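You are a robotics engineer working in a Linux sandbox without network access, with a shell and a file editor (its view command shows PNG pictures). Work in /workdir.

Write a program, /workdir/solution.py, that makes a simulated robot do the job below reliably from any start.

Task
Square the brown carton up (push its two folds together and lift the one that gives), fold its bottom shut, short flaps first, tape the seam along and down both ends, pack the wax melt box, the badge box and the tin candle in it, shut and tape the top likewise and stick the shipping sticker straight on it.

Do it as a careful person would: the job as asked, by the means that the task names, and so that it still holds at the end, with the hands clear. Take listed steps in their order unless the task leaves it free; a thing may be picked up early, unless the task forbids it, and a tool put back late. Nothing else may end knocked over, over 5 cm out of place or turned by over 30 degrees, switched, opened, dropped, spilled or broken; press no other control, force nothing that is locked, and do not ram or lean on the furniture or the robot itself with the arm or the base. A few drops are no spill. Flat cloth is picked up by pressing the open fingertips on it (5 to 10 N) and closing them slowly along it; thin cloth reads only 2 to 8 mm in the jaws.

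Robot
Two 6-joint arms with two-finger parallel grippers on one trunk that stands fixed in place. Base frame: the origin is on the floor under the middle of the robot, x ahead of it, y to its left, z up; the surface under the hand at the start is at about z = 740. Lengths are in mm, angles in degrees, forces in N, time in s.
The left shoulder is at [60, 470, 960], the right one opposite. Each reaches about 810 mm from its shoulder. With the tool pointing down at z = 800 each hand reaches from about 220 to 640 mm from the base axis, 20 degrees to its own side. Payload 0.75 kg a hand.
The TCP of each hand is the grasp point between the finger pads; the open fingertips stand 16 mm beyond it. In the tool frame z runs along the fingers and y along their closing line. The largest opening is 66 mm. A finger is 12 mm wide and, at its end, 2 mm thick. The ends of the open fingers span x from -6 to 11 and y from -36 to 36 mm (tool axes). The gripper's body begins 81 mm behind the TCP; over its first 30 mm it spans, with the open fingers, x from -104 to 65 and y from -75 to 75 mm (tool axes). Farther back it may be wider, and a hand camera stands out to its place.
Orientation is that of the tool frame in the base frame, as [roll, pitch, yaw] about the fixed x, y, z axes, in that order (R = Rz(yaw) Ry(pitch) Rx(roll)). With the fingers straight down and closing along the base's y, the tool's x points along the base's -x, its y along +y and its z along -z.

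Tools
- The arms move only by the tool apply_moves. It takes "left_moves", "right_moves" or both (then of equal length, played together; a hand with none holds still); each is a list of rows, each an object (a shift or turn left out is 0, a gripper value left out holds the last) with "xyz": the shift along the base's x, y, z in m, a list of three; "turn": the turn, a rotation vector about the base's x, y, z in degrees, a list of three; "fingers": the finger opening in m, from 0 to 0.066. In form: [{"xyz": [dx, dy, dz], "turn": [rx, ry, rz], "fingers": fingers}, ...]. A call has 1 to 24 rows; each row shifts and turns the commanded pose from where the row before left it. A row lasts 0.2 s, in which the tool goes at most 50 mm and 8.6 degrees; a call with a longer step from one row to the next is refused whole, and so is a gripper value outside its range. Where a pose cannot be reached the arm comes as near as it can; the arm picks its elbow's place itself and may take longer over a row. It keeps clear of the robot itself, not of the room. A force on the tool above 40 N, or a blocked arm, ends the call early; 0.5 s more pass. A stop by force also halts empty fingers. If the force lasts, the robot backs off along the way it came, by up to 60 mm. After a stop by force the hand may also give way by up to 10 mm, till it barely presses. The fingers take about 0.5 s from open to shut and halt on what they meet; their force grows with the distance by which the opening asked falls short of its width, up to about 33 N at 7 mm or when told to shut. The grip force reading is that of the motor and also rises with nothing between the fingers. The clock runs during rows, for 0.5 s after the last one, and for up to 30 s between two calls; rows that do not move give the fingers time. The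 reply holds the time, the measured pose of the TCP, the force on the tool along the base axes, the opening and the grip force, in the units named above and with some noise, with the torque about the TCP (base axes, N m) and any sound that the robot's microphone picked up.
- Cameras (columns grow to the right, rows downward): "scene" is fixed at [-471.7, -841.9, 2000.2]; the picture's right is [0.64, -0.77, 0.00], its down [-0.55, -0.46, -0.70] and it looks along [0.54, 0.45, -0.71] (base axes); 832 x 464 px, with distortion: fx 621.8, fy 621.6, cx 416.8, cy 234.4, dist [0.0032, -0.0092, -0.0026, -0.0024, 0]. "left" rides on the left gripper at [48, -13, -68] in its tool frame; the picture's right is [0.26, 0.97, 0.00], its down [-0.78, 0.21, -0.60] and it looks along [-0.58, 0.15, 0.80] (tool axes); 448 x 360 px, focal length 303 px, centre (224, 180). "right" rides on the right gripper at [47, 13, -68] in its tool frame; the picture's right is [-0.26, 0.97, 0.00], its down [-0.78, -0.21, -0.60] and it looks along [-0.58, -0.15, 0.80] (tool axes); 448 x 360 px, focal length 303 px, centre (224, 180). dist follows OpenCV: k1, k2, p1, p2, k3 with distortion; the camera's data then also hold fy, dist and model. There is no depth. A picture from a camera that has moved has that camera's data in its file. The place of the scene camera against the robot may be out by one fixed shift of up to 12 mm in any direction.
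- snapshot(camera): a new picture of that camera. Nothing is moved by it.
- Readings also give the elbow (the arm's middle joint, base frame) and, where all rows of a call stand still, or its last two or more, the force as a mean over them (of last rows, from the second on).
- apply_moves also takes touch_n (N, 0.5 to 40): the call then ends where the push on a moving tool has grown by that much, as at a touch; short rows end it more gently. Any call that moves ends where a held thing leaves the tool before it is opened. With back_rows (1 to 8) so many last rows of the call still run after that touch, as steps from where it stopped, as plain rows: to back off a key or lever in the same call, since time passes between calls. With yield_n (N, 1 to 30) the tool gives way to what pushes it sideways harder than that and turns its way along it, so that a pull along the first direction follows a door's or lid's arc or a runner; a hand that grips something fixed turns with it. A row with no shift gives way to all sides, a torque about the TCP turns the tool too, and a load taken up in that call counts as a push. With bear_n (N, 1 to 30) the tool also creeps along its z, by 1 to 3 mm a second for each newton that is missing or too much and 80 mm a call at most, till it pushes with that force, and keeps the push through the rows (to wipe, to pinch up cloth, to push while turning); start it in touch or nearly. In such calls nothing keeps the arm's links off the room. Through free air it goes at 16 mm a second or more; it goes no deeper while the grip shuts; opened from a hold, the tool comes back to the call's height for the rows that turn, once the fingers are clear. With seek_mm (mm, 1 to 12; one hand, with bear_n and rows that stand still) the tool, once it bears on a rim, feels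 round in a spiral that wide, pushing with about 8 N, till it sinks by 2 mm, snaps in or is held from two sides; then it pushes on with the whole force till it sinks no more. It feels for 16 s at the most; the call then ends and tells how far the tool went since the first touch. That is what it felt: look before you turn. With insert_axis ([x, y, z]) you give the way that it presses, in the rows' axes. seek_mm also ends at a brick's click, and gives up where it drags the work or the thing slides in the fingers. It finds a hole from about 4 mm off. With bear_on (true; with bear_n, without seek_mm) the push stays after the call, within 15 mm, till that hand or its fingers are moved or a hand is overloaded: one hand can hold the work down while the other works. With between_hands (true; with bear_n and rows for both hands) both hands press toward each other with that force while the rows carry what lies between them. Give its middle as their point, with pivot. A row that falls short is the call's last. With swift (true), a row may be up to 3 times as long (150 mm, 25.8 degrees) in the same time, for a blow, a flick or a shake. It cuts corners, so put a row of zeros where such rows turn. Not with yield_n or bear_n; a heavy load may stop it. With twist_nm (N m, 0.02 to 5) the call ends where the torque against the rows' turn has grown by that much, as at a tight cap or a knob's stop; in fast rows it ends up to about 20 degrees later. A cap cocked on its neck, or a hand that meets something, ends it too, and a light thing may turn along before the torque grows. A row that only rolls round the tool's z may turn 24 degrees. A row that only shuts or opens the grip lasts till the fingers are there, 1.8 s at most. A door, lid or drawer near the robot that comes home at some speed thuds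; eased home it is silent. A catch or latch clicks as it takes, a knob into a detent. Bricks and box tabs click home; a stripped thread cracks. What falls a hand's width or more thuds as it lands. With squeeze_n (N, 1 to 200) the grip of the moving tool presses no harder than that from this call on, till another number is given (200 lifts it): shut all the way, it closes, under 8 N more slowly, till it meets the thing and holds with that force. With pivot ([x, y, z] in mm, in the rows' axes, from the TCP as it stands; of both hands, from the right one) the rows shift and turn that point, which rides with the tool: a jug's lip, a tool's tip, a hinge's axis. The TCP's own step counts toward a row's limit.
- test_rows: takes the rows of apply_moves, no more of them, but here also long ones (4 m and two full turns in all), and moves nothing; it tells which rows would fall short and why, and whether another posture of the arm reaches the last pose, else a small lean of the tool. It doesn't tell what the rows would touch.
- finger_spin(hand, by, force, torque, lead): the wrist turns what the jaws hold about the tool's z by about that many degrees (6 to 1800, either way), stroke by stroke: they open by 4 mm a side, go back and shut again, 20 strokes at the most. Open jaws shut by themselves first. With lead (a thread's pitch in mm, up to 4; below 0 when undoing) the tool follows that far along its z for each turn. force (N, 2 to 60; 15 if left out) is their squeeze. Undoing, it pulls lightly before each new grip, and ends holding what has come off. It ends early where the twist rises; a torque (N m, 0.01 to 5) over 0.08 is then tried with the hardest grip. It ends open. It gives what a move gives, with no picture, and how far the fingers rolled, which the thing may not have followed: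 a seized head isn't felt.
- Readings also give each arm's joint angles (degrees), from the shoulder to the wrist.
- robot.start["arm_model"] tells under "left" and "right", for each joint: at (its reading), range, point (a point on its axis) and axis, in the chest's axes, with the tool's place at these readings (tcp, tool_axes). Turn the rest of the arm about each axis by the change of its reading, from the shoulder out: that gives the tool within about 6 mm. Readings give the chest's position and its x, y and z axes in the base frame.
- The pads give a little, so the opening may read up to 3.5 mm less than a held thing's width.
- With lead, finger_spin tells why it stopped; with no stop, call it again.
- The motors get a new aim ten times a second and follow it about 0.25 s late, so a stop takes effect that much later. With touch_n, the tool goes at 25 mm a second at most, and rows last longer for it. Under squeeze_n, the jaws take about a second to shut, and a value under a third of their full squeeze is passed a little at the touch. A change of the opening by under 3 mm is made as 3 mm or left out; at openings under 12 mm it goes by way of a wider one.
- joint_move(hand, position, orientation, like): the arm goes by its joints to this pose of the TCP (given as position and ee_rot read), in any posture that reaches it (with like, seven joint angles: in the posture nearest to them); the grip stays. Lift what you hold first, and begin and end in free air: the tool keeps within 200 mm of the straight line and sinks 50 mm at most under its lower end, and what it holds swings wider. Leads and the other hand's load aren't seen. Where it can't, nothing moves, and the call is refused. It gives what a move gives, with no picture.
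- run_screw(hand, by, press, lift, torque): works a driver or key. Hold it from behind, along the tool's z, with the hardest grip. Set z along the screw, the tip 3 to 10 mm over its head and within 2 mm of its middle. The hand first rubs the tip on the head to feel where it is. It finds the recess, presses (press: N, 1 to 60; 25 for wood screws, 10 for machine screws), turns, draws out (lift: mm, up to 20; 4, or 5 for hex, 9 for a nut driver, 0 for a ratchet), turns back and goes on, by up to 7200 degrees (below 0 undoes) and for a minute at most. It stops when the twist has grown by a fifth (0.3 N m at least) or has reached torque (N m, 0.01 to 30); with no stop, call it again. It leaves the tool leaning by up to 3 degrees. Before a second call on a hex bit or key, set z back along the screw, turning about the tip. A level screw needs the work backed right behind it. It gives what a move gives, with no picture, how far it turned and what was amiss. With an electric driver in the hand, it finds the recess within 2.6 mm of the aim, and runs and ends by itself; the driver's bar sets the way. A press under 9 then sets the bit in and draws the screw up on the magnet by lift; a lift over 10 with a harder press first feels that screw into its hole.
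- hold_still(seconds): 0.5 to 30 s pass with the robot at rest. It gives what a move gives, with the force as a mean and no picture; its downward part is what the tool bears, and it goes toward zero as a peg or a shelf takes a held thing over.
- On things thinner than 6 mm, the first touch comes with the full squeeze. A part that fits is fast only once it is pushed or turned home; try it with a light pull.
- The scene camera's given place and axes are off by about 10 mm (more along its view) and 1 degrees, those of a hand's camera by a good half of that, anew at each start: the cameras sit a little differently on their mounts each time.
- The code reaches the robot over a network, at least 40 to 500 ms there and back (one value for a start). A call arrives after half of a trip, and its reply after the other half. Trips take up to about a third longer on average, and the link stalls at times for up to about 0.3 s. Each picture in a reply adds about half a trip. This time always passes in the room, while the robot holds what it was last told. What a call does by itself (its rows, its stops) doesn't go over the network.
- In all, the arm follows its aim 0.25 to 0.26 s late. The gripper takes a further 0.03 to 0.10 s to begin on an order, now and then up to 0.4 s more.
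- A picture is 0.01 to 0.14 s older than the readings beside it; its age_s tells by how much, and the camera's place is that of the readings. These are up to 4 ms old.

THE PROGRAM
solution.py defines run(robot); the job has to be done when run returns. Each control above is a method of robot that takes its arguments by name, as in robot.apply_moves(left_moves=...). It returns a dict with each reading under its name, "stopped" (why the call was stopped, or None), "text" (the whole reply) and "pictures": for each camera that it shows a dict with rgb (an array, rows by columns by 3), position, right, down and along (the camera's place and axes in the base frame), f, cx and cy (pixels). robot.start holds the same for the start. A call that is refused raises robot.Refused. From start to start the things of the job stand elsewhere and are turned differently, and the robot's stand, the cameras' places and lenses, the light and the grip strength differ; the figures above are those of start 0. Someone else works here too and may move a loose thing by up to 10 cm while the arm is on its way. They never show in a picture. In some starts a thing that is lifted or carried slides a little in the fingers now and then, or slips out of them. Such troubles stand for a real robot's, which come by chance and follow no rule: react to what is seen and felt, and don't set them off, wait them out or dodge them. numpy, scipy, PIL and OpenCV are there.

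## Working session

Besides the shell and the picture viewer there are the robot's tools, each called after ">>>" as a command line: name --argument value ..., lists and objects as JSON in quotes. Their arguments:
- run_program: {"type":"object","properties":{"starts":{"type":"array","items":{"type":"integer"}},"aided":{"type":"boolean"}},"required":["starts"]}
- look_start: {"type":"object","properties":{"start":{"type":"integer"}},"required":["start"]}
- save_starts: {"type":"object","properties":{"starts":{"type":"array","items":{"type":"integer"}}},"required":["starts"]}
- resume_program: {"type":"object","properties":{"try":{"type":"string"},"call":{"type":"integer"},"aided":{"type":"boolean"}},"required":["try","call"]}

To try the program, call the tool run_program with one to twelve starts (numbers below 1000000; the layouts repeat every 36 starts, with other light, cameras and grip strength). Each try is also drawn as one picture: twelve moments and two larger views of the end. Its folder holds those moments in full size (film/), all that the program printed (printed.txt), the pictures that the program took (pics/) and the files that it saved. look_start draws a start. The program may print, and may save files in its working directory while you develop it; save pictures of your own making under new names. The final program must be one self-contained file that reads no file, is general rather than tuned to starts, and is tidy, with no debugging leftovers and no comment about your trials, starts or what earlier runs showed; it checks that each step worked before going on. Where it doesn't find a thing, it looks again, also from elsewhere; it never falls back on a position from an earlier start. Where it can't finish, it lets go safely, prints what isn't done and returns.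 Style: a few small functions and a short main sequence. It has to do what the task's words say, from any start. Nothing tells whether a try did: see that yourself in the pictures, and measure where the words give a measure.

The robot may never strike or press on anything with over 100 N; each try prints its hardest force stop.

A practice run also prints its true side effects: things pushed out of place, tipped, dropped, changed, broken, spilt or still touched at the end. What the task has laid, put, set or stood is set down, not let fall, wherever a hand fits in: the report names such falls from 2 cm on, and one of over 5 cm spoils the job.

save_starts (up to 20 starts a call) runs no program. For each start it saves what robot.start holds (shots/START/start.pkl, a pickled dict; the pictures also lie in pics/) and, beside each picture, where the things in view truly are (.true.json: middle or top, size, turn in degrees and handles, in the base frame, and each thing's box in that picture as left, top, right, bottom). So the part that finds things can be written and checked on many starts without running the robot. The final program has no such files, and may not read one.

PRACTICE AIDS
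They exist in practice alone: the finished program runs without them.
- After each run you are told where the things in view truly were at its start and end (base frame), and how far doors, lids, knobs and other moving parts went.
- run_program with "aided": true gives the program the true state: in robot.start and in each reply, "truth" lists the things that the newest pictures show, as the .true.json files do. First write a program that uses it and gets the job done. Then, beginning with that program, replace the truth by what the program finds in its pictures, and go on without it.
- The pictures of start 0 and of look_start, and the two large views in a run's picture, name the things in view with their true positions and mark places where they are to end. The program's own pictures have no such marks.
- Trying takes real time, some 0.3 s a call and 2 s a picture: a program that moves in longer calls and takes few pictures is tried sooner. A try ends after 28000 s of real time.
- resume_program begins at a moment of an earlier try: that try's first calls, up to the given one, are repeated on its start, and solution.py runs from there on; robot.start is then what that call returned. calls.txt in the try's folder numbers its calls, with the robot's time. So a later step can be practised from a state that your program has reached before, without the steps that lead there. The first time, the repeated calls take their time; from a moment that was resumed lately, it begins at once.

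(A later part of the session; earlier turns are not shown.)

>>> run_program --starts '[34,0,15,24,1,5,20,12,23]' --aided true

```text
start 34: the program ran to its end; ended at 670 s after 521 calls; force stops 0; side effects: none; picture: runs/092_start34/film.png
truly, at the start (base frame, mm): wax melt box middle [346.0, 175.0, 756.0], turned -127.0 degrees; brown carton inside top [371.0, -219.0, 818.0], turned -76.0 degrees; badge box middle [502.0, 0.0, 754.0], turned -100.0 degrees; tin candle middle [406.0, 11.0, 758.0], turned -114.0 degrees; shipping sticker middle [613.0, 97.0, 815.0], turned -113.0 degrees; brown carton left bottom flap middle [325.0, -200.0, 748.0], turned to 0.0 degrees (shut 90.0, open 0.0); brown carton left wall middle [407.0, -179.0, 748.0], turned to 2.0 degrees (shut 90.0, open 0.0); brown carton front bottom flap middle [328.0, -230.0, 742.0], turned to 0.0 degrees (shut 90.0, open 0.0); brown carton left top flap middle [490.0, -159.0, 748.0], turned to 0.0 degrees (shut 90.0, open 0.0); brown carton front top flap middle [501.0, -187.0, 742.0], turned to 0.0 degrees (shut 90.0, open 0.0); brown carton back bottom flap middle [364.0, -375.0, 751.0], turned to 0.0 degrees (shut 90.0, open 0.0); brown carton back wall middle [450.0, -354.0, 751.0], turned to 178.0 degrees (shut 90.0, open 0.0); brown carton right bottom flap middle [375.0, -404.0, 744.0], turned to -0.0 degrees (shut 90.0, open 0.0); brown carton right wall middle [458.0, -384.0, 744.0], turned to 2.0 degrees (shut 90.0, open 0.0); brown carton back top flap middle [537.0, -333.0, 751.0], turned to 0.0 degrees (shut 90.0, open 0.0); brown carton right top flap middle [540.0, -363.0, 744.0], turned to -0.0 degrees (shut 90.0, open 0.0)
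truly, at the end (base frame, mm): brown carton middle [359.0, -108.0, 742.0], turned -87.0 degrees; brown carton inside top [314.0, -110.0, 819.0], turned -87.0 degrees; badge box middle [335.0, 295.0, 754.0], turned 180.0 degrees; tin candle middle [446.0, 259.0, 758.0], turned 33.0 degrees; shipping sticker middle [613.0, 97.0, 815.0], turned -113.0 degrees; brown carton back wall middle [367.0, -243.0, 810.0], turned to 154.7 degrees (shut 90.0, open 0.0); brown carton back bottom flap middle [278.0, -248.0, 810.0], turned to -0.1 degrees (shut 90.0, open 0.0); brown carton right wall middle [369.0, -281.0, 774.0], turned to 25.3 degrees (shut 90.0, open 0.0); brown carton right bottom flap middle [284.0, -286.0, 775.0], turned to 1.0 degrees (shut 90.0, open 0.0); brown carton back top flap middle [455.0, -238.0, 810.0], turned to 0.0 degrees (shut 90.0, open 0.0); brown carton right top flap middle [454.0, -276.0, 775.0], turned to 1.0 degrees (shut 90.0, open 0.0); red tape gun middle [424.0, -644.0, 769.0], turned 5.0 degrees; brown carton left wall middle [356.0, -70.0, 777.0], turned to 25.3 degrees (shut 90.0, open 0.0); brown carton left top flap middle [441.0, -65.0, 777.0], turned to 0.3 degrees (shut 90.0, open 0.0); brown carton left bottom flap middle [271.0, -75.0, 777.0], turned to 0.4 degrees (shut 90.0, open 0.0); brown carton front bottom flap middle [270.0, -113.0, 742.0], turned to 0.1 degrees (shut 90.0, open 0.0)
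truly, parts that move: brown carton left bottom flap turns from 90 (shut) to 0 (open) degrees: 0 at the start, 0 to 0.5 on the way, 0.4 at the end; brown carton left wall turns from 90 (shut) to 0 (open) degrees: 2 at the start, 2 to 93.3 on the way, 25.3 at the end; brown carton front bottom flap turns from 90 (shut) to 0 (open) degrees: 0 at the start, 0 to 0.4 on the way, 0.1 at the end; brown carton left top flap turns from 90 (shut) to 0 (open) degrees: 0 at the start, 0 to 0.6 on the way, 0.3 at the end; brown carton front top flap turns from 90 (shut) to 0 (open) degrees: 0 at the start, 0 to 0.6 on the way, 0.3 at the end; brown carton back bottom flap turns from 90 (shut) to 0 (open) degrees: 0 at the start, -0.3 to 0.2 on the way, -0.1 at the end; brown carton back wall turns from 90 (shut) to 0 (open) degrees: 178 at the start, 86.7 to 178 on the way, 154.7 at the end; brown carton right bottom flap turns from 90 (shut) to 0 (open) degrees: -0 at the start, -0 to 1.2 on the way, 1 at the end
FAILED erect

start 0: the program ran to its end; ended at 590 s after 475 calls; force stops 0; side effects: none; picture: runs/092_start0/film.png
truly, at the start (base frame, mm): brown carton middle [358.0, -149.0, 742.0], turned -79.0 degrees; wax melt box middle [340.0, 203.0, 756.0], turned -85.0 degrees; brown carton inside top [314.0, -157.0, 818.0], turned -79.0 degrees; badge box middle [248.0, 177.0, 754.0], turned 1.0 degrees; tin candle middle [279.0, 95.0, 758.0], turned -152.0 degrees; shipping sticker middle [473.0, 146.0, 815.0], turned -103.0 degrees; brown carton left wall middle [352.0, -119.0, 748.0], turned to 2.0 degrees (shut 90.0, open 0.0); brown carton back wall middle [386.0, -296.0, 751.0], turned to 178.0 degrees (shut 90.0, open 0.0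); brown carton front top flap middle [445.0, -131.0, 742.0], turned to 0.0 degrees (shut 90.0, open 0.0); brown carton left top flap middle [435.0, -103.0, 748.0], turned to 0.0 degrees (shut 90.0, open 0.0); brown carton front bottom flap middle [270.0, -166.0, 742.0], turned to 0.0 degrees (shut 90.0, open 0.0); brown carton left bottom flap middle [268.0, -135.0, 748.0], turned to 0.0 degrees (shut 90.0, open 0.0); brown carton back top flap middle [474.0, -279.0, 751.0], turned to 0.0 degrees (shut 90.0, open 0.0); brown carton back bottom flap middle [299.0, -313.0, 751.0], turned to 0.0 degrees (shut 90.0, open 0.0); label feeder middle [498.0, 141.0, 777.0], turned -103.0 degrees; red tape gun middle [506.0, -491.0, 769.0], turned -8.0 degrees
truly, at the end (base frame, mm): brown carton middle [351.0, -119.0, 742.0], turned -87.0 degrees; wax melt box middle [340.0, 203.0, 756.0], turned -85.0 degrees; brown carton inside top [307.0, -122.0, 818.0], turned -87.0 degrees; badge box middle [248.0, 177.0, 754.0], turned 1.0 degrees; tin candle middle [266.0, 287.0, 758.0], turned -71.0 degrees; shipping sticker middle [473.0, 146.0, 815.0], turned -103.0 degrees; brown carton back wall middle [360.0, -257.0, 805.0], turned to 156.6 degrees (shut 90.0, open 0.0); brown carton back bottom flap middle [271.0, -262.0, 806.0], turned to -0.3 degrees (shut 90.0, open 0.0); brown carton right wall middle [362.0, -294.0, 772.0], turned to 23.4 degrees (shut 90.0, open 0.0); brown carton back top flap middle [448.0, -251.0, 805.0], turned to -0.1 degrees (shut 90.0, open 0.0); brown carton right bottom flap middle [277.0, -298.0, 772.0], turned to 1.2 degrees (shut 90.0, open 0.0); brown carton right top flap middle [447.0, -288.0, 772.0], turned to 1.0 degrees (shut 90.0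, open 0.0); label feeder middle [498.0, 141.0, 777.0], turned -103.0 degrees; red tape gun middle [414.0, -652.0, 769.0], turned 6.0 degrees; brown carton left wall middle [349.0, -82.0, 775.0], turned to 23.4 degrees (shut 90.0, open 0.0); brown carton left top flap middle [434.0, -77.0, 775.0], turned to 0.5 degrees (shut 90.0, open 0.0)
truly, parts that move: brown carton left wall turns from 90 (shut) to 0 (open) degrees: 2 at the start, 2 to 93.2 on the way, 23.4 at the end; brown carton back wall turns from 90 (shut) to 0 (open) degrees: 178 at the start, 86.8 to 178 on the way, 156.6 at the end; brown carton front top flap turns from 90 (shut) to 0 (open) degrees: 0 at the start, 0 to 0.1 on the way, 0.1 at the end; brown carton left top flap turns from 90 (shut) to 0 (open) degrees: 0 at the start, 0 to 0.5 on the way, 0.5 at the end; brown carton front bottom flap turns from 90 (shut) to 0 (open) degrees: 0 at the start, 0 to 0.6 on the way, 0.2 at the end; brown carton left bottom flap turns from 90 (shut) to 0 (open) degrees: 0 at the start, 0 to 0.3 on the way, 0.1 at the end; brown carton back top flap turns from 90 (shut) to 0 (open) degrees: 0 at the start, -0.1 to 0.1 on the way, -0.1 at the end; brown carton back bottom flap turns from 90 (shut) to 0 (open) degrees: 0 at the start, -0.3 to 0.2 on the way, -0.3 at the end
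FAILED erect

start 15: the program ran to its end; ended at 319 s after 195 calls; force stops 0; side effects: none; picture: runs/092_start15/film.png
truly, at the start (base frame, mm): brown carton middle [420.0, -110.0, 742.0], turned -67.0 degrees; wax melt box middle [483.0, 145.0, 756.0], turned -74.0 degrees; brown carton inside top [379.0, -128.0, 818.0], turned -67.0 degrees; badge box middle [383.0, 142.0, 754.0], turned -103.0 degrees; tin candle middle [537.0, 324.0, 758.0], turned 15.0 degrees; shipping sticker middle [630.0, 154.0, 815.0], turned -74.0 degrees; brown carton left bottom flap middle [330.0, -116.0, 748.0], turned to 0.0 degrees (shut 90.0, open 0.0); brown carton left wall middle [408.0, -82.0, 748.0], turned to 2.0 degrees (shut 90.0, open 0.0); brown carton front bottom flap middle [338.0, -145.0, 742.0], turned to 0.0 degrees (shut 90.0, open 0.0); brown carton left top flap middle [486.0, -49.0, 748.0], turned to 0.0 degrees (shut 90.0, open 0.0); brown carton front top flap middle [501.0, -75.0, 742.0], turned to 0.0 degrees (shut 90.0, open 0.0); brown carton back bottom flap middle [397.0, -283.0, 751.0], turned to 0.0 degrees (shut 90.0, open 0.0); brown carton back wall middle [479.0, -248.0, 751.0], turned to 178.0 degrees (shut 90.0, open 0.0); brown carton right bottom flap middle [413.0, -309.0, 744.0], turned to -0.0 degrees (shut 90.0, open 0.0); brown carton right wall middle [491.0, -276.0, 744.0], turned to 2.0 degrees (shut 90.0, open 0.0); brown carton back top flap middle [560.0, -213.0, 751.0], turned to 0.0 degrees (shut 90.0, open 0.0)
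truly, at the end (base frame, mm): wax melt box middle [441.0, 249.0, 756.0], turned -44.0 degrees; badge box middle [367.0, 184.0, 754.0], turned -179.0 degrees; tin candle middle [537.0, 324.0, 758.0], turned 15.0 degrees; shipping sticker middle [630.0, 154.0, 815.0], turned -74.0 degrees; brown carton back wall middle [348.0, -362.0, 891.0], turned to 104.0 degrees (shut 90.0, open 0.0); brown carton back top flap middle [437.0, -366.0, 891.0], turned to 0.2 degrees (shut 90.0, open 0.0); brown carton back bottom flap middle [259.0, -357.0, 891.0], turned to 0.1 degrees (shut 90.0, open 0.0); brown carton right wall middle [344.0, -450.0, 816.0], turned to 76.0 degrees (shut 90.0, open 0.0); brown carton right top flap middle [428.0, -455.0, 816.0], turned to 0.0 degrees (shut 90.0, open 0.0); brown carton right bottom flap middle [259.0, -446.0, 816.0], turned to -0.0 degrees (shut 90.0, open 0.0); brown carton left wall middle [354.0, -237.0, 817.0], turned to 76.0 degrees (shut 90.0, open 0.0); brown carton left top flap middle [439.0, -241.0, 817.0], turned to 0.3 degrees (shut 90.0, open 0.0); brown carton left bottom flap middle [270.0, -233.0, 817.0], turned to 0.0 degrees (shut 90.0, open 0.0); brown carton front top flap middle [439.0, -330.0, 742.0], turned to 0.9 degrees (shut 90.0, open 0.0); brown carton front bottom flap middle [261.0, -321.0, 742.0], turned to 0.6 degrees (shut 90.0, open 0.0); red tape gun middle [425.0, -643.0, 769.0], turned 5.0 degrees
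truly, parts that move: brown carton left bottom flap turns from 90 (shut) to 0 (open) degrees: 0 at the start, 0 to 0 on the way, 0 at the end; brown carton left wall turns from 90 (shut) to 0 (open) degrees: 2 at the start, 2 to 135 on the way, 76 at the end; brown carton front bottom flap turns from 90 (shut) to 0 (open) degrees: 0 at the start, 0 to 0.6 on the way, 0.6 at the end; brown carton left top flap turns from 90 (shut) to 0 (open) degrees: 0 at the start, 0 to 0.3 on the way, 0.3 at the end; brown carton front top flap turns from 90 (shut) to 0 (open) degrees: 0 at the start, 0 to 1.4 on the way, 0.9 at the end; brown carton back bottom flap turns from 90 (shut) to 0 (open) degrees: 0 at the start, 0 to 0.1 on the way, 0.1 at the end; brown carton back wall turns from 90 (shut) to 0 (open) degrees: 178 at the start, 45 to 178 on the way, 104 at the end; brown carton right bottom flap turns from 90 (shut) to 0 (open) degrees: -0 at the start, -0 to -0 on the way, -0 at the end
FAILED erect

start 24: the program ran to its end; ended at 1789 s after 907 calls; force stops 0; side effects: none; picture: runs/092_start24/film.png
truly, at the start (base frame, mm): brown carton middle [446.0, -269.0, 742.0], turned -83.0 degrees; wax melt box middle [330.0, -53.0, 756.0], turned 80.0 degrees; brown carton inside top [402.0, -275.0, 818.0], turned -83.0 degrees; badge box middle [289.0, 175.0, 754.0], turned 50.0 degrees; tin candle middle [234.0, 43.0, 758.0], turned 156.0 degrees; shipping sticker middle [387.0, 119.0, 815.0], turned -96.0 degrees; label feeder middle [413.0, 117.0, 777.0], turned -96.0 degrees; brown carton left bottom flap middle [358.0, -250.0, 748.0], turned to 0.0 degrees (shut 90.0, open 0.0); brown carton front bottom flap middle [358.0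, -280.0, 742.0], turned to 0.0 degrees (shut 90.0, open 0.0); brown carton left wall middle [442.0, -239.0, 748.0], turned to 2.0 degrees (shut 90.0, open 0.0); brown carton back bottom flap middle [376.0, -429.0, 751.0], turned to 0.0 degrees (shut 90.0, open 0.0); brown carton left top flap middle [527.0, -229.0, 748.0], turned to 0.0 degrees (shut 90.0, open 0.0); brown carton back wall middle [464.0, -418.0, 751.0], turned to 178.0 degrees (shut 90.0, open 0.0); brown carton front top flap middle [534.0, -258.0, 742.0], turned to 0.0 degrees (shut 90.0, open 0.0); brown carton right bottom flap middle [384.0, -458.0, 744.0], turned to -0.0 degrees (shut 90.0, open 0.0); brown carton right wall middle [468.0, -448.0, 744.0], turned to 2.0 degrees (shut 90.0, open 0.0)
truly, at the end (base frame, mm): brown carton middle [376.0, -188.0, 792.0], turned -180.0 degrees; shipping sticker middle [389.0, -80.0, 845.0], turned -90.0 degrees; red tape gun middle [405.0, -622.0, 769.0], turned -4.0 degrees; label feeder middle [413.0, 117.0, 777.0], turned -96.0 degrees; brown carton back top flap middle [372.0, -72.0, 843.0], turned to 90.3 degrees (shut 90.0, open 0.0); brown carton back wall middle [372.0, -34.0, 792.0], turned to 91.7 degrees (shut 90.0, open 0.0); brown carton right top flap middle [306.0, -110.0, 839.0], turned to 90.0 degrees (shut 90.0, open 0.0); brown carton left top flap middle [443.0, -112.0, 839.0], turned to 90.0 degrees (shut 90.0, open 0.0); brown carton front top flap middle [376.0, -149.0, 843.0], turned to 90.2 degrees (shut 90.0, open 0.0); brown carton right wall middle [267.0, -111.0, 792.0], turned to 88.3 degrees (shut 90.0, open 0.0); brown carton back bottom flap middle [372.0, -72.0, 742.0], turned to 90.0 degrees (shut 90.0, open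 0.0); brown carton left wall middle [481.0, -111.0, 792.0], turned to 88.3 degrees (shut 90.0, open 0.0)
truly, parts that move: brown carton left bottom flap turns from 90 (shut) to 0 (open) degrees: 0 at the start, 0 to 144.8 on the way, 89.7 at the end; brown carton front bottom flap turns from 90 (shut) to 0 (open) degrees: 0 at the start, 0 to 90.2 on the way, 90 at the end; brown carton left wall turns from 90 (shut) to 0 (open) degrees: 2 at the start, 2 to 135 on the way, 88.3 at the end; brown carton back bottom flap turns from 90 (shut) to 0 (open) degrees: 0 at the start, -11.7 to 90.3 on the way, 90 at the end; brown carton left top flap turns from 90 (shut) to 0 (open) degrees: 0 at the start, 0 to 141.1 on the way, 90 at the end; brown carton back wall turns from 90 (shut) to 0 (open) degrees: 178 at the start, 45 to 178 on the way, 91.7 at the end; brown carton front top flap turns from 90 (shut) to 0 (open) degrees: 0 at the start, -68.2 to 90.3 on the way, 90.2 at the end; brown carton right bottom flap turns from 90 (shut) to 0 (open) degrees: -0 at the start, -0 to 145.9 on the way, 89.7 at the end

start 1: the program ran to its end; ended at 315 s after 232 calls; force stops 0; side effects: none; picture: runs/092_start1/film.png
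truly, at the start (base frame, mm): brown carton middle [478.0, -95.0, 742.0], turned -95.0 degrees; wax melt box middle [263.0, -47.0, 756.0], turned -89.0 degrees; brown carton inside top [434.0, -91.0, 818.0], turned -95.0 degrees; badge box middle [343.0, 236.0, 754.0], turned -71.0 degrees; tin candle middle [316.0, 120.0, 758.0], turned -171.0 degrees; shipping sticker middle [466.0, 189.0, 815.0], turned -69.0 degrees; label feeder middle [490.0, 198.0, 777.0], turned -69.0 degrees; brown carton front bottom flap middle [390.0, -87.0, 742.0], turned to 0.0 degrees (shut 90.0, open 0.0); brown carton left bottom flap middle [397.0, -58.0, 748.0], turned to 0.0 degrees (shut 90.0, open 0.0); brown carton back bottom flap middle [376.0, -237.0, 751.0], turned to 0.0 degrees (shut 90.0, open 0.0); brown carton left wall middle [481.0, -65.0, 748.0], turned to 2.0 degrees (shut 90.0, open 0.0); brown carton back wall middle [465.0, -245.0, 751.0], turned to 178.0 degrees (shut 90.0, open 0.0); brown carton left top flap middle [566.0, -73.0, 748.0], turned to 0.0 degrees (shut 90.0, open 0.0); brown carton front top flap middle [567.0, -103.0, 742.0], turned to 0.0 degrees (shut 90.0, open 0.0); brown carton back top flap middle [553.0, -253.0, 751.0], turned to 0.0 degrees (shut 90.0, open 0.0)
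truly, at the end (base frame, mm): brown carton middle [478.0, -95.0, 742.0], turned -95.0 degrees; wax melt box middle [269.0, 330.0, 756.0], turned 0.0 degrees; brown carton inside top [434.0, -91.0, 818.0], turned -95.0 degrees; badge box middle [343.0, 236.0, 754.0], turned -71.0 degrees; tin candle middle [264.0, 187.0, 758.0], turned -29.0 degrees; shipping sticker middle [466.0, 189.0, 815.0], turned -69.0 degrees; label feeder middle [490.0, 198.0, 777.0], turned -69.0 degrees; brown carton right bottom flap middle [378.0, -267.0, 744.0], turned to -0.0 degrees (shut 90.0, open 0.0); brown carton back bottom flap middle [376.0, -237.0, 751.0], turned to 0.0 degrees (shut 90.0, open 0.0); brown carton right wall middle [462.0, -275.0, 744.0], turned to 2.0 degrees (shut 90.0, open 0.0); brown carton back wall middle [465.0, -245.0, 751.0], turned to 178.0 degrees (shut 90.0, open 0.0); red tape gun middle [414.0, -644.0, 769.0], turned 5.0 degrees; brown carton back top flap middle [553.0, -253.0, 751.0], turned to 0.0 degrees (shut 90.0, open 0.0); brown carton left bottom flap middle [397.0, -58.0, 748.0], turned to 0.0 degrees (shut 90.0, open 0.0); brown carton front bottom flap middle [390.0, -87.0, 742.0], turned to 0.0 degrees (shut 90.0, open 0.0); brown carton left wall middle [481.0, -65.0, 748.0], turned to 2.0 degrees (shut 90.0, open 0.0)
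truly, parts that move: brown carton front bottom flap turns from 90 (shut) to 0 (open) degrees: 0 at the start, 0 to 0 on the way, 0 at the end; brown carton left bottom flap turns from 90 (shut) to 0 (open) degrees: 0 at the start, 0 to 0 on the way, 0 at the end; brown carton back bottom flap turns from 90 (shut) to 0 (open) degrees: 0 at the start, 0 to 0 on the way, 0 at the end; brown carton left wall turns from 90 (shut) to 0 (open) degrees: 2 at the start, 2 to 2 on the way, 2 at the end; brown carton back wall turns from 90 (shut) to 0 (open) degrees: 178 at the start, 178 to 178 on the way, 178 at the end; brown carton left top flap turns from 90 (shut) to 0 (open) degrees: 0 at the start, 0 to 0 on the way, 0 at the end; brown carton front top flap turns from 90 (shut) to 0 (open) degrees: 0 at the start, 0 to 0 on the way, 0 at the end; brown carton back top flap turns from 90 (shut) to 0 (open) degrees: 0 at the start, 0 to 0 on the way, 0 at the end
FAILED clear_the_bench

start 5: the program ran to its end; ended at 1577 s after 914 calls; force stops 0; side effects: none; picture: runs/092_start5/film.png
truly, at the start (base frame, mm): brown carton middle [419.0, -155.0, 742.0], turned -90.0 degrees; wax melt box middle [436.0, 33.0, 756.0], turned 10.0 degrees; brown carton inside top [374.0, -155.0, 818.0], turned -90.0 degrees; badge box middle [295.0, 203.0, 754.0], turned 1.0 degrees; tin candle middle [408.0, 215.0, 758.0], turned -115.0 degrees; shipping sticker middle [504.0, 140.0, 815.0], turned -90.0 degrees; brown carton left bottom flap middle [334.0, -125.0, 748.0], turned to 0.0 degrees (shut 90.0, open 0.0); brown carton front bottom flap middle [330.0, -155.0, 742.0], turned to 0.0 degrees (shut 90.0, open 0.0); brown carton left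 wall middle [419.0, -125.0, 748.0], turned to 2.0 degrees (shut 90.0, open 0.0); brown carton back bottom flap middle [330.0, -305.0, 751.0], turned to 0.0 degrees (shut 90.0, open 0.0); brown carton back wall middle [419.0, -305.0, 751.0], turned to 178.0 degrees (shut 90.0, open 0.0); label feeder middle [530.0, 140.0, 777.0], turned -90.0 degrees; brown carton right bottom flap middle [334.0, -335.0, 744.0], turned to -0.0 degrees (shut 90.0, open 0.0); brown carton left top flap middle [504.0, -125.0, 748.0], turned to 0.0 degrees (shut 90.0, open 0.0); brown carton right wall middle [419.0, -335.0, 744.0], turned to 2.0 degrees (shut 90.0, open 0.0); brown carton front top flap middle [508.0, -155.0, 742.0], turned to 0.0 degrees (shut 90.0, open 0.0)
truly, at the end (base frame, mm): brown carton middle [368.0, -170.0, 792.0], turned 176.0 degrees; shipping sticker middle [387.0, -65.0, 846.0], turned -96.0 degrees; red tape gun middle [437.0, -565.0, 769.0], turned 10.0 degrees; brown carton back top flap middle [373.0, -55.0, 843.0], turned to 90.3 degrees (shut 90.0, open 0.0); brown carton back wall middle [376.0, -17.0, 792.0], turned to 91.5 degrees (shut 90.0, open 0.0); label feeder middle [530.0, 140.0, 777.0], turned -90.0 degrees; brown carton right top flap middle [304.0, -88.0, 839.0], turned to 90.0 degrees (shut 90.0, open 0.0); brown carton front top flap middle [371.0, -132.0, 843.0], turned to 90.2 degrees (shut 90.0, open 0.0); brown carton left top flap middle [441.0, -99.0, 839.0], turned to 90.0 degrees (shut 90.0, open 0.0); brown carton right wall middle [266.0, -85.0, 792.0], turned to 88.5 degrees (shut 90.0, open 0.0); brown carton left wall middle [479.0, -101.0, 792.0], turned to 88.5 degrees (shut 90.0, open 0.0); brown carton front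 bottom flap middle [371.0, -132.0, 742.0], turned to 90.0 degrees (shut 90.0, open 0.0)
truly, parts that move: brown carton left bottom flap turns from 90 (shut) to 0 (open) degrees: 0 at the start, 0 to 145.2 on the way, 89.7 at the end; brown carton front bottom flap turns from 90 (shut) to 0 (open) degrees: 0 at the start, 0 to 90.1 on the way, 90 at the end; brown carton left wall turns from 90 (shut) to 0 (open) degrees: 2 at the start, 2 to 135 on the way, 88.5 at the end; brown carton back bottom flap turns from 90 (shut) to 0 (open) degrees: 0 at the start, -13.2 to 90.3 on the way, 90 at the end; brown carton back wall turns from 90 (shut) to 0 (open) degrees: 178 at the start, 45 to 178 on the way, 91.5 at the end; brown carton right bottom flap turns from 90 (shut) to 0 (open) degrees: -0 at the start, -0 to 146 on the way, 89.7 at the end; brown carton left top flap turns from 90 (shut) to 0 (open) degrees: 0 at the start, 0 to 140.6 on the way, 90 at the end; brown carton right wall turns from 90 (shut) to 0 (open) degrees: 2 at the start, 2 to 135 on the way, 88.5 at the end

start 20: the program ran to its end; ended at 1565 s after 839 calls; force stops 0; side effects: none; picture: runs/092_start20/film.png
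truly, at the start (base frame, mm): wax melt box middle [396.0, -19.0, 756.0], turned 7.0 degrees; brown carton inside top [384.0, -310.0, 818.0], turned -26.0 degrees; badge box middle [286.0, 143.0, 754.0], turned 109.0 degrees; tin candle middle [395.0, 162.0, 758.0], turned 23.0 degrees; shipping sticker middle [525.0, 4.0, 815.0], turned -88.0 degrees; brown carton back bottom flap middle [499.0, -417.0, 751.0], turned to 0.0 degrees (shut 90.0, open 0.0); brown carton front bottom flap middle [364.0, -350.0, 742.0], turned to 0.0 degrees (shut 90.0, open 0.0); red tape gun middle [454.0, -571.0, 769.0], turned 19.0 degrees; brown carton left bottom flap middle [339.0, -333.0, 748.0], turned to 0.0 degrees (shut 90.0, open 0.0); brown carton back wall middle [538.0, -337.0, 751.0], turned to 178.0 degrees (shut 90.0, open 0.0); label feeder middle [551.0, 5.0, 777.0], turned -88.0 degrees; brown carton left top flap middle [415.0, -181.0, 748.0], turned to 0.0 degrees (shut 90.0, open 0.0); brown carton left wall middle [377.0, -257.0, 748.0], turned to 2.0 degrees (shut 90.0, open 0.0); brown carton front top flap middle [444.0, -191.0, 742.0], turned to 0.0 degrees (shut 90.0, open 0.0); brown carton back top flap middle [578.0, -258.0, 751.0], turned to 0.0 degrees (shut 90.0, open 0.0)
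truly, at the end (base frame, mm): brown carton middle [368.0, -189.0, 792.0], turned 177.0 degrees; shipping sticker middle [385.0, -87.0, 845.0], turned -93.0 degrees; red tape gun middle [454.0, -572.0, 769.0], turned 20.0 degrees; brown carton back top flap middle [370.0, -74.0, 843.0], turned to 90.3 degrees (shut 90.0, open 0.0); brown carton back wall middle [372.0, -36.0, 792.0], turned to 91.2 degrees (shut 90.0, open 0.0); brown carton front top flap middle [370.0, -151.0, 843.0], turned to 90.2 degrees (shut 90.0, open 0.0); brown carton right top flap middle [301.0, -109.0, 839.0], turned to 90.0 degrees (shut 90.0, open 0.0); brown carton left top flap middle [438.0, -116.0, 839.0], turned to 90.0 degrees (shut 90.0, open 0.0); label feeder middle [551.0, 5.0, 777.0], turned -88.0 degrees; brown carton right wall middle [263.0, -108.0, 792.0], turned to 88.8 degrees (shut 90.0, open 0.0); brown carton left wall middle [477.0, -117.0, 792.0], turned to 88.8 degrees (shut 90.0, open 0.0)
truly, parts that move: brown carton back bottom flap turns from 90 (shut) to 0 (open) degrees: 0 at the start, -7.2 to 90.3 on the way, 90 at the end; brown carton front bottom flap turns from 90 (shut) to 0 (open) degrees: 0 at the start, 0 to 90.1 on the way, 90 at the end; brown carton left bottom flap turns from 90 (shut) to 0 (open) degrees: 0 at the start, 0 to 144.8 on the way, 89.7 at the end; brown carton back wall turns from 90 (shut) to 0 (open) degrees: 178 at the start, 45 to 178 on the way, 91.2 at the end; brown carton left top flap turns from 90 (shut) to 0 (open) degrees: 0 at the start, 0 to 139.1 on the way, 90 at the end; brown carton left wall turns from 90 (shut) to 0 (open) degrees: 2 at the start, 2 to 135 on the way, 88.8 at the end; brown carton front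 top flap turns from 90 (shut) to 0 (open) degrees: 0 at the start, -69.5 to 90.3 on the way, 90.2 at the end; brown carton back top flap turns from 90 (shut) to 0 (open) degrees: 0 at the start, -65.1 to 90.3 on the way, 90.3 at the end

start 12: the program ran to its end; ended at 2349 s after 1486 calls; force stops 0; side effects: none; picture: runs/092_start12/film.png
truly, at the start (base frame, mm): brown carton middle [469.0, -55.0, 742.0], turned -90.0 degrees; wax melt box middle [452.0, 148.0, 756.0], turned -135.0 degrees; brown carton inside top [424.0, -55.0, 818.0], turned -90.0 degrees; badge box middle [344.0, 294.0, 754.0], turned 158.0 degrees; tin candle middle [348.0, 196.0, 758.0], turned 111.0 degrees; shipping sticker middle [554.0, 240.0, 815.0], turned -90.0 degrees; brown carton left bottom flap middle [384.0, -25.0, 748.0], turned to 0.0 degrees (shut 90.0, open 0.0); brown carton front bottom flap middle [380.0, -55.0, 742.0], turned to 0.0 degrees (shut 90.0, open 0.0); label feeder middle [580.0, 240.0, 777.0], turned -90.0 degrees; brown carton back bottom flap middle [380.0, -205.0, 751.0], turned to 0.0 degrees (shut 90.0, open 0.0); brown carton left wall middle [469.0, -25.0, 748.0], turned to 2.0 degrees (shut 90.0, open 0.0); brown carton right bottom flap middle [384.0, -235.0, 744.0], turned to -0.0 degrees (shut 90.0, open 0.0); brown carton back wall middle [469.0, -205.0, 751.0], turned to 178.0 degrees (shut 90.0, open 0.0); brown carton right wall middle [469.0, -235.0, 744.0], turned to 2.0 degrees (shut 90.0, open 0.0); brown carton left top flap middle [554.0, -25.0, 748.0], turned to 0.0 degrees (shut 90.0, open 0.0); brown carton front top flap middle [558.0, -55.0, 742.0], turned to 0.0 degrees (shut 90.0, open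 0.0)
truly, at the end (base frame, mm): brown carton middle [377.0, -190.0, 792.0], turned 179.0 degrees; shipping sticker middle [394.0, -80.0, 845.0], turned -91.0 degrees; red tape gun middle [484.0, -463.0, 769.0], turned 10.0 degrees; brown carton front top flap middle [378.0, -152.0, 843.0], turned to 90.0 degrees (shut 90.0, open 0.0); brown carton left top flap middle [445.0, -115.0, 839.0], turned to 90.0 degrees (shut 90.0, open 0.0); brown carton back top flap middle [374.0, -75.0, 843.0], turned to 90.3 degrees (shut 90.0, open 0.0); brown carton right top flap middle [307.0, -111.0, 839.0], turned to 90.0 degrees (shut 90.0, open 0.0); brown carton back wall middle [375.0, -36.0, 792.0], turned to 91.7 degrees (shut 90.0, open 0.0); label feeder middle [580.0, 240.0, 777.0], turned -90.0 degrees; brown carton left wall middle [483.0, -114.0, 792.0], turned to 88.3 degrees (shut 90.0, open 0.0); brown carton right wall middle [269.0, -112.0, 792.0], turned to 88.3 degrees (shut 90.0, open 0.0)
truly, parts that move: brown carton left bottom flap turns from 90 (shut) to 0 (open) degrees: 0 at the start, 0 to 144.4 on the way, 89.7 at the end; brown carton front bottom flap turns from 90 (shut) to 0 (open) degrees: 0 at the start, 0 to 90.3 on the way, 90 at the end; brown carton back bottom flap turns from 90 (shut) to 0 (open) degrees: 0 at the start, -12.1 to 90.3 on the way, 90 at the end; brown carton left wall turns from 90 (shut) to 0 (open) degrees: 2 at the start, 2 to 135 on the way, 88.3 at the end; brown carton right bottom flap turns from 90 (shut) to 0 (open) degrees: -0 at the start, -0 to 146.1 on the way, 89.7 at the end; brown carton back wall turns from 90 (shut) to 0 (open) degrees: 178 at the start, 45 to 178 on the way, 91.7 at the end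; brown carton right wall turns from 90 (shut) to 0 (open) degrees: 2 at the start, 2 to 135 on the way, 88.3 at the end; brown carton left top flap turns from 90 (shut) to 0 (open) degrees: 0 at the start, 0 to 141.2 on the way, 90 at the end
FAILED tape_bottom
FAILED tape_top

start 23: the program ran to its end; ended at 3132 s after 1526 calls; force stops 0; side effects: none; picture: runs/092_start23/film.png
truly, at the start (base frame, mm): brown carton middle [501.0, -135.0, 742.0], turned -82.0 degrees; wax melt box middle [490.0, 60.0, 756.0], turned 85.0 degrees; brown carton inside top [456.0, -141.0, 818.0], turned -82.0 degrees; badge box middle [408.0, 235.0, 754.0], turned -7.0 degrees; tin candle middle [350.0, 97.0, 758.0], turned -48.0 degrees; shipping sticker middle [594.0, 94.0, 815.0], turned -93.0 degrees; brown carton left bottom flap middle [412.0, -117.0, 748.0], turned to 0.0 degrees (shut 90.0, open 0.0); brown carton front bottom flap middle [413.0, -147.0, 742.0], turned to 0.0 degrees (shut 90.0, open 0.0); brown carton back bottom flap middle [433.0, -295.0, 751.0], turned to 0.0 degrees (shut 90.0, open 0.0); brown carton left wall middle [497.0, -105.0, 748.0], turned to 2.0 degrees (shut 90.0, open 0.0); brown carton right bottom flap middle [441.0, -325.0, 744.0], turned to -0.0 degrees (shut 90.0, open 0.0); brown carton back wall middle [521.0, -283.0, 751.0], turned to 178.0 degrees (shut 90.0, open 0.0); brown carton right wall middle [525.0, -313.0, 744.0], turned to 2.0 degrees (shut 90.0, open 0.0); brown carton left top flap middle [581.0, -93.0, 748.0], turned to 0.0 degrees (shut 90.0, open 0.0); brown carton front top flap middle [589.0, -123.0, 742.0], turned to 0.0 degrees (shut 90.0, open 0.0)
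truly, at the end (base frame, mm): brown carton middle [378.0, -179.0, 792.0], turned 179.0 degrees; shipping sticker middle [392.0, -70.0, 845.0], turned -93.0 degrees; red tape gun middle [516.0, -559.0, 769.0], turned 3.0 degrees; brown carton front top flap middle [378.0, -141.0, 843.0], turned to 90.1 degrees (shut 90.0, open 0.0); brown carton back wall middle [377.0, -26.0, 792.0], turned to 91.4 degrees (shut 90.0, open 0.0); brown carton back top flap middle [376.0, -64.0, 843.0], turned to 90.3 degrees (shut 90.0, open 0.0); label feeder middle [619.0, 93.0, 777.0], turned -93.0 degrees; brown carton left top flap middle [446.0, -105.0, 839.0], turned to 90.0 degrees (shut 90.0, open 0.0); brown carton right top flap middle [309.0, -100.0, 839.0], turned to 90.0 degrees (shut 90.0, open 0.0)
truly, parts that move: brown carton left bottom flap turns from 90 (shut) to 0 (open) degrees: 0 at the start, 0 to 143.9 on the way, 89.7 at the end; brown carton front bottom flap turns from 90 (shut) to 0 (open) degrees: 0 at the start, 0 to 90.3 on the way, 90 at the end; brown carton back bottom flap turns from 90 (shut) to 0 (open) degrees: 0 at the start, -8.5 to 90.3 on the way, 90 at the end; brown carton left wall turns from 90 (shut) to 0 (open) degrees: 2 at the start, 2 to 135 on the way, 88.6 at the end; brown carton right bottom flap turns from 90 (shut) to 0 (open) degrees: -0 at the start, -0 to 145.6 on the way, 89.7 at the end; brown carton back wall turns from 90 (shut) to 0 (open) degrees: 178 at the start, 45 to 178 on the way, 91.4 at the end; brown carton right wall turns from 90 (shut) to 0 (open) degrees: 2 at the start, 2 to 135 on the way, 88.6 at the end; brown carton left top flap turns from 90 (shut) to 0 (open) degrees: 0 at the start, 0 to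 139.7 on the way, 90 at the end
FAILED tape_top
```

```bash
cd /workdir; grep -E '^==== |TROUBLE|EXCEPTION' runs/092_start*/log.txt | cut -c1-170; tail -5 /tmp/mem.txt
```

```text
runs/092_start0/log.txt:==== find_everything call 0 MB 102 cpu 0 real 0 sim 0.0
runs/092_start0/log.txt:==== clear_the_bench call 52 MB 279 cpu 20 real 163 sim 65.7
runs/092_start0/log.txt:==== erect call 94 MB 317 cpu 24 real 318 sim 132.4
runs/092_start0/log.txt:  ## TROUBLE the fold did not give
runs/092_start0/log.txt:  ## TROUBLE the fold did not give
runs/092_start0/log.txt:  ## TROUBLE the fold did not give
runs/092_start0/log.txt:  ## TROUBLE the fold did not give
runs/092_start0/log.txt:  ## TROUBLE the fold did not give
runs/092_start0/log.txt:  ## TROUBLE the fold did not give
runs/092_start0/log.txt:==== FAILED Traceback (most recent call last):
runs/092_start1/log.txt:==== find_everything call 0 MB 102 cpu 0 real 0 sim 0.0
runs/092_start1/log.txt:==== clear_the_bench call 40 MB 268 cpu 18 real 143 sim 53.2
runs/092_start1/log.txt:  ## TROUBLE the wax melt box is nowhere to be seen
runs/092_start1/log.txt:  ## TROUBLE the wax melt box is nowhere to be seen
runs/092_start1/log.txt:  ## TROUBLE the wax melt box is nowhere to be seen
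runs/092_start1/log.txt:  ## TROUBLE the wax melt box is nowhere to be seen
runs/092_start1/log.txt:  ## TROUBLE the wax melt box is nowhere to be seen
runs/092_start1/log.txt:==== FAILED Traceback (most recent call last):
runs/092_start12/log.txt:==== find_everything call 0 MB 102 cpu 0 real 0 sim 0.0
runs/092_start12/log.txt:==== clear_the_bench call 38 MB 263 cpu 22 real 139 sim 43.5
runs/092_start12/log.txt:==== erect call 80 MB 303 cpu 26 real 306 sim 116.9
runs/092_start12/log.txt:==== stand call 154 MB 305 cpu 32 real 589 sim 217.8
runs/092_start12/log.txt:==== shut_bottom call 171 MB 305 cpu 35 real 655 sim 244.4
runs/092_start12/log.txt:==== tape_bottom call 243 MB 305 cpu 44 real 985 sim 366.9
runs/092_start12/log.txt:  ## TROUBLE the carton has been moved
runs/092_start12/log.txt:  ## TROUBLE a move was stopped: stopped in row 4 (right hand): the held thing left the tool; the commanded pose is now the measured one
runs/092_start12/log.txt:  ## TROUBLE a move was stopped: stopped in row 24 (right hand): the held thing left the tool; the commanded pose is now the measured one
runs/092_start12/log.txt:  ## TROUBLE a move was stopped: stopped in row 24 (right hand): the held thing left the tool; the commanded pose is now the measured one
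runs/092_start12/log.txt:==== FAILED Traceback (most recent call last):
runs/092_start12/log.txt:==== flip call 572 MB 317 cpu 68 real 2493 sim 889.6
runs/092_start12/log.txt:==== flare call 590 MB 317 cpu 71 real 2575 sim 924.1
runs/092_start12/log.txt:==== fill call 614 MB 317 cpu 74 real 2687 sim 974.4
runs/092_start12/log.txt:==== shut_top call 696 MB 317 cpu 84 real 2989 sim 1102.3
runs/092_start12/log.txt:==== tape_top call 776 MB 317 cpu 95 real 3425 sim 1228.7
runs/092_start12/log.txt:  ## TROUBLE a place is out of reach
runs/092_start12/log.txt:  ## TROUBLE a place is out of reach
runs/092_start12/log.txt:  ## TROUBLE a move was stopped: stopped in row 4 (right hand): the arm was blocked; the commanded pose is now the measured one
runs/092_start12/log.txt:  ## TROUBLE a move was stopped: stopped in row 3 (right hand): the arm was blocked; the commanded pose is now the measured one
runs/092_start12/log.txt:  ## TROUBLE a move was stopped: stopped in row 4 (right hand): the arm was blocked; the commanded pose is now the measured one
runs/092_start12/log.txt:  ## TROUBLE repeated tries did not work
runs/092_start12/log.txt:==== FAILED Traceback (most recent call last):
runs/092_start12/log.txt:==== sticker call 1427 MB 317 cpu 131 real 7046 sim 2250.9
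runs/092_start12/log.txt:==== gun_back call 1469 MB 317 cpu 136 real 7279 sim 2324.1
runs/092_start12/log.txt:==== end call 1486 real 7333 sim 2348.3
runs/092_start15/log.txt:==== find_everything call 0 MB 102 cpu 0 real 0 sim 0.0
runs/092_start15/log.txt:==== clear_the_bench call 36 MB 263 cpu 16 real 118 sim 53.1
runs/092_start15/log.txt:==== erect call 94 MB 299 cpu 21 real 363 sim 161.2
runs/092_start15/log.txt:  ## TROUBLE the left arm cannot follow its path
runs/092_start15/log.txt:  ## TROUBLE the left arm cannot follow its path
runs/092_start15/log.txt:  ## TROUBLE the left arm cannot follow its path
runs/092_start15/log.txt:  ## TROUBLE the left arm cannot follow its path
runs/092_start15/log.txt:  ## TROUBLE the left arm cannot follow its path
runs/092_start15/log.txt:==== FAILED Traceback (most recent call last):
runs/092_start20/log.txt:==== find_everything call 0 MB 102 cpu 0 real 0 sim 0.0
runs/092_start20/log.txt:==== clear_the_bench call 38 MB 263 cpu 18 real 129 sim 57.0
runs/092_start20/log.txt:==== erect call 96 MB 306 cpu 24 real 382 sim 172.8
runs/092_start20/log.txt:  ## TROUBLE the fold did not give
runs/092_start20/log.txt:==== stand call 242 MB 306 cpu 38 real 952 sim 411.3
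runs/092_start20/log.txt:==== shut_bottom call 259 MB 306 cpu 41 real 1021 sim 444.4
runs/092_start20/log.txt:==== tape_bottom call 331 MB 306 cpu 50 real 1373 sim 591.9
runs/092_start20/log.txt:==== flip call 436 MB 306 cpu 55 real 1987 sim 790.8
runs/092_start20/log.txt:==== flare call 454 MB 306 cpu 59 real 2086 sim 831.2
runs/092_start20/log.txt:==== fill call 478 MB 306 cpu 62 real 2214 sim 890.0
runs/092_start20/log.txt:  ## TROUBLE the left hand has no proper hold
runs/092_start20/log.txt:==== shut_top call 590 MB 307 cpu 78 real 2619 sim 1091.4
runs/092_start20/log.txt:==== tape_top call 685 MB 308 cpu 93 real 3187 sim 1267.8
runs/092_start20/log.txt:==== sticker call 785 MB 308 cpu 98 real 3827 sim 1457.6
runs/092_start20/log.txt:==== gun_back call 822 MB 308 cpu 102 real 4052 sim 1534.1
runs/092_start20/log.txt:==== end call 839 real 4112 sim 1563.8
runs/092_start23/log.txt:==== find_everything call 0 MB 102 cpu 0 real 0 sim 0.0
runs/092_start23/log.txt:==== clear_the_bench call 36 MB 266 cpu 19 real 162 sim 60.1
runs/092_start23/log.txt:==== erect call 111 MB 307 cpu 27 real 539 sim 229.8
runs/092_start23/log.txt:==== stand call 190 MB 308 cpu 34 real 946 sim 379.2
runs/092_start23/log.txt:==== shut_bottom call 207 MB 308 cpu 37 real 1032 sim 415.9
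runs/092_start23/log.txt:==== tape_bottom call 279 MB 308 cpu 46 real 1413 sim 574.9
runs/092_start23/log.txt:  ## TROUBLE the tape gun has slipped in the fingers
runs/092_start23/log.txt:==== flip call 546 MB 319 cpu 64 real 2967 sim 1128.5
runs/092_start23/log.txt:==== flare call 564 MB 319 cpu 67 real 3118 sim 1172.4
runs/092_start23/log.txt:==== fill call 588 MB 319 cpu 69 real 3305 sim 1235.3
runs/092_start23/log.txt:  ## TROUBLE a move was stopped: stopped in row 5 (left hand): the held thing left the tool; the commanded pose is now the measured one
runs/092_start23/log.txt:==== shut_top call 699 MB 320 cpu 83 real 3786 sim 1452.8
runs/092_start23/log.txt:==== tape_top call 779 MB 320 cpu 92 real 4268 sim 1619.7
runs/092_start23/log.txt:  ## TROUBLE a move was stopped: stopped in row 4 (right hand): the held thing left the tool; the commanded pose is now the measured one
runs/092_start23/log.txt:  ## TROUBLE repeated tries did not work
runs/092_start23/log.txt:==== FAILED Traceback (most recent call last):
runs/092_start23/log.txt:==== sticker call 1407 MB 321 cpu 126 real 8785 sim 2873.9
runs/092_start23/log.txt:==== gun_back call 1449 MB 322 cpu 132 real 9086 sim 2965.1
runs/092_start23/log.txt:  ## TROUBLE the tape gun is nowhere to be seen
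runs/092_start23/log.txt:==== end call 1526 real 9497 sim 3130.1
runs/092_start24/log.txt:==== find_everything call 0 MB 102 cpu 0 real 0 sim 0.0
runs/092_start24/log.txt:==== clear_the_bench call 40 MB 256 cpu 22 real 174 sim 61.0
runs/092_start24/log.txt:==== erect call 131 MB 303 cpu 31 real 611 sim 256.1
runs/092_start24/log.txt:==== stand call 220 MB 303 cpu 42 real 1032 sim 411.8
runs/092_start24/log.txt:==== shut_bottom call 237 MB 303 cpu 44 real 1101 sim 446.3
runs/092_start24/log.txt:==== tape_bottom call 309 MB 304 cpu 53 real 1470 sim 596.0
runs/092_start24/log.txt:  ## TROUBLE a place is out of reach
runs/092_start24/log.txt:  ## TROUBLE a move was stopped: stopped in row 4 (right hand): the arm was blocked; the commanded pose is now the measured one
runs/092_start24/log.txt:  ## TROUBLE a move was stopped: stopped in row 4 (right hand): the arm was blocked; the commanded pose is now the measured one
runs/092_start24/log.txt:==== flip call 533 MB 304 cpu 65 real 2769 sim 1030.0
runs/092_start24/log.txt:==== flare call 568 MB 304 cpu 73 real 2988 sim 1109.4
runs/092_start24/log.txt:==== fill call 592 MB 304 cpu 77 real 3186 sim 1171.1
runs/092_start24/log.txt:==== shut_top call 674 MB 308 cpu 87 real 3567 sim 1328.3
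runs/092_start24/log.txt:==== tape_top call 754 MB 308 cpu 99 real 4017 sim 1486.3
runs/092_start24/log.txt:==== sticker call 853 MB 309 cpu 105 real 4653 sim 1678.4
runs/092_start24/log.txt:==== gun_back call 890 MB 309 cpu 109 real 4885 sim 1758.4
runs/092_start24/log.txt:==== end call 907 real 4939 sim 1787.5
runs/092_start34/log.txt:==== find_everything call 0 MB 103 cpu 0 real 0 sim 0.0
runs/092_start34/log.txt:==== clear_the_bench call 40 MB 269 cpu 22 real 142 sim 46.0
runs/092_start34/log.txt:  ## TROUBLE a move was stopped: stopped in row 5 (right hand): the held thing left the tool; the commanded pose is now the measured one
runs/092_start34/log.txt:==== erect call 115 MB 309 cpu 29 real 437 sim 178.7
runs/092_start34/log.txt:  ## TROUBLE the fold did not give
runs/092_start34/log.txt:  ## TROUBLE the fold did not give
runs/092_start34/log.txt:  ## TROUBLE the fold did not give
runs/092_start34/log.txt:  ## TROUBLE the fold did not give
runs/092_start34/log.txt:  ## TROUBLE the fold did not give
runs/092_start34/log.txt:  ## TROUBLE the fold did not give
runs/092_start34/log.txt:==== FAILED Traceback (most recent call last):
runs/092_start5/log.txt:==== find_everything call 0 MB 102 cpu 0 real 0 sim 0.0
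runs/092_start5/log.txt:==== clear_the_bench call 38 MB 268 cpu 19 real 124 sim 49.9
runs/092_start5/log.txt:==== erect call 98 MB 305 cpu 26 real 353 sim 146.6
runs/092_start5/log.txt:==== stand call 189 MB 305 cpu 35 real 724 sim 286.5
runs/092_start5/log.txt:==== shut_bottom call 206 MB 305 cpu 38 real 805 sim 317.8
runs/092_start5/log.txt:==== tape_bottom call 277 MB 307 cpu 47 real 1152 sim 452.7
runs/092_start5/log.txt:==== flip call 375 MB 307 cpu 53 real 1690 sim 628.6
runs/092_start5/log.txt:==== flare call 393 MB 307 cpu 57 real 1824 sim 668.1
runs/092_start5/log.txt:==== fill call 417 MB 307 cpu 61 real 1955 sim 723.3
runs/092_start5/log.txt:  ## TROUBLE the carton has been moved
runs/092_start5/log.txt:==== shut_top call 534 MB 311 cpu 80 real 2362 sim 909.7
runs/092_start5/log.txt:==== tape_top call 614 MB 311 cpu 90 real 2761 sim 1048.6
runs/092_start5/log.txt:  ## TROUBLE the tape gun has slipped in the fingers
runs/092_start5/log.txt:==== sticker call 859 MB 311 cpu 106 real 4208 sim 1475.3
runs/092_start5/log.txt:==== gun_back call 896 MB 311 cpu 109 real 4445 sim 1548.6
runs/092_start5/log.txt:==== end call 913 real 4507 sim 1576.0
05:38 886 3098 0.05 308 306 19 16 16 15 14 4 4 3 3 3 3 3 2 2 2 1 0 
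05:39 845 3139 0.11 306 263 16 16 15 14 4 4 3 3 3 3 3 2 2 2 1 0 0 
05:40 836 3148 0.04 306 261 16 16 15 14 4 4 3 3 3 3 3 2 2 2 1 0 0 
05:41 828 3156 0.05 306 261 16 16 15 14 4 4 3 3 3 3 3 2 2 2 1 0 0 
05:42 830 3154 0.08 306 261 16 16 15 14 4 4 3 3 3 3 3 2 2 2 1 0 0 
```

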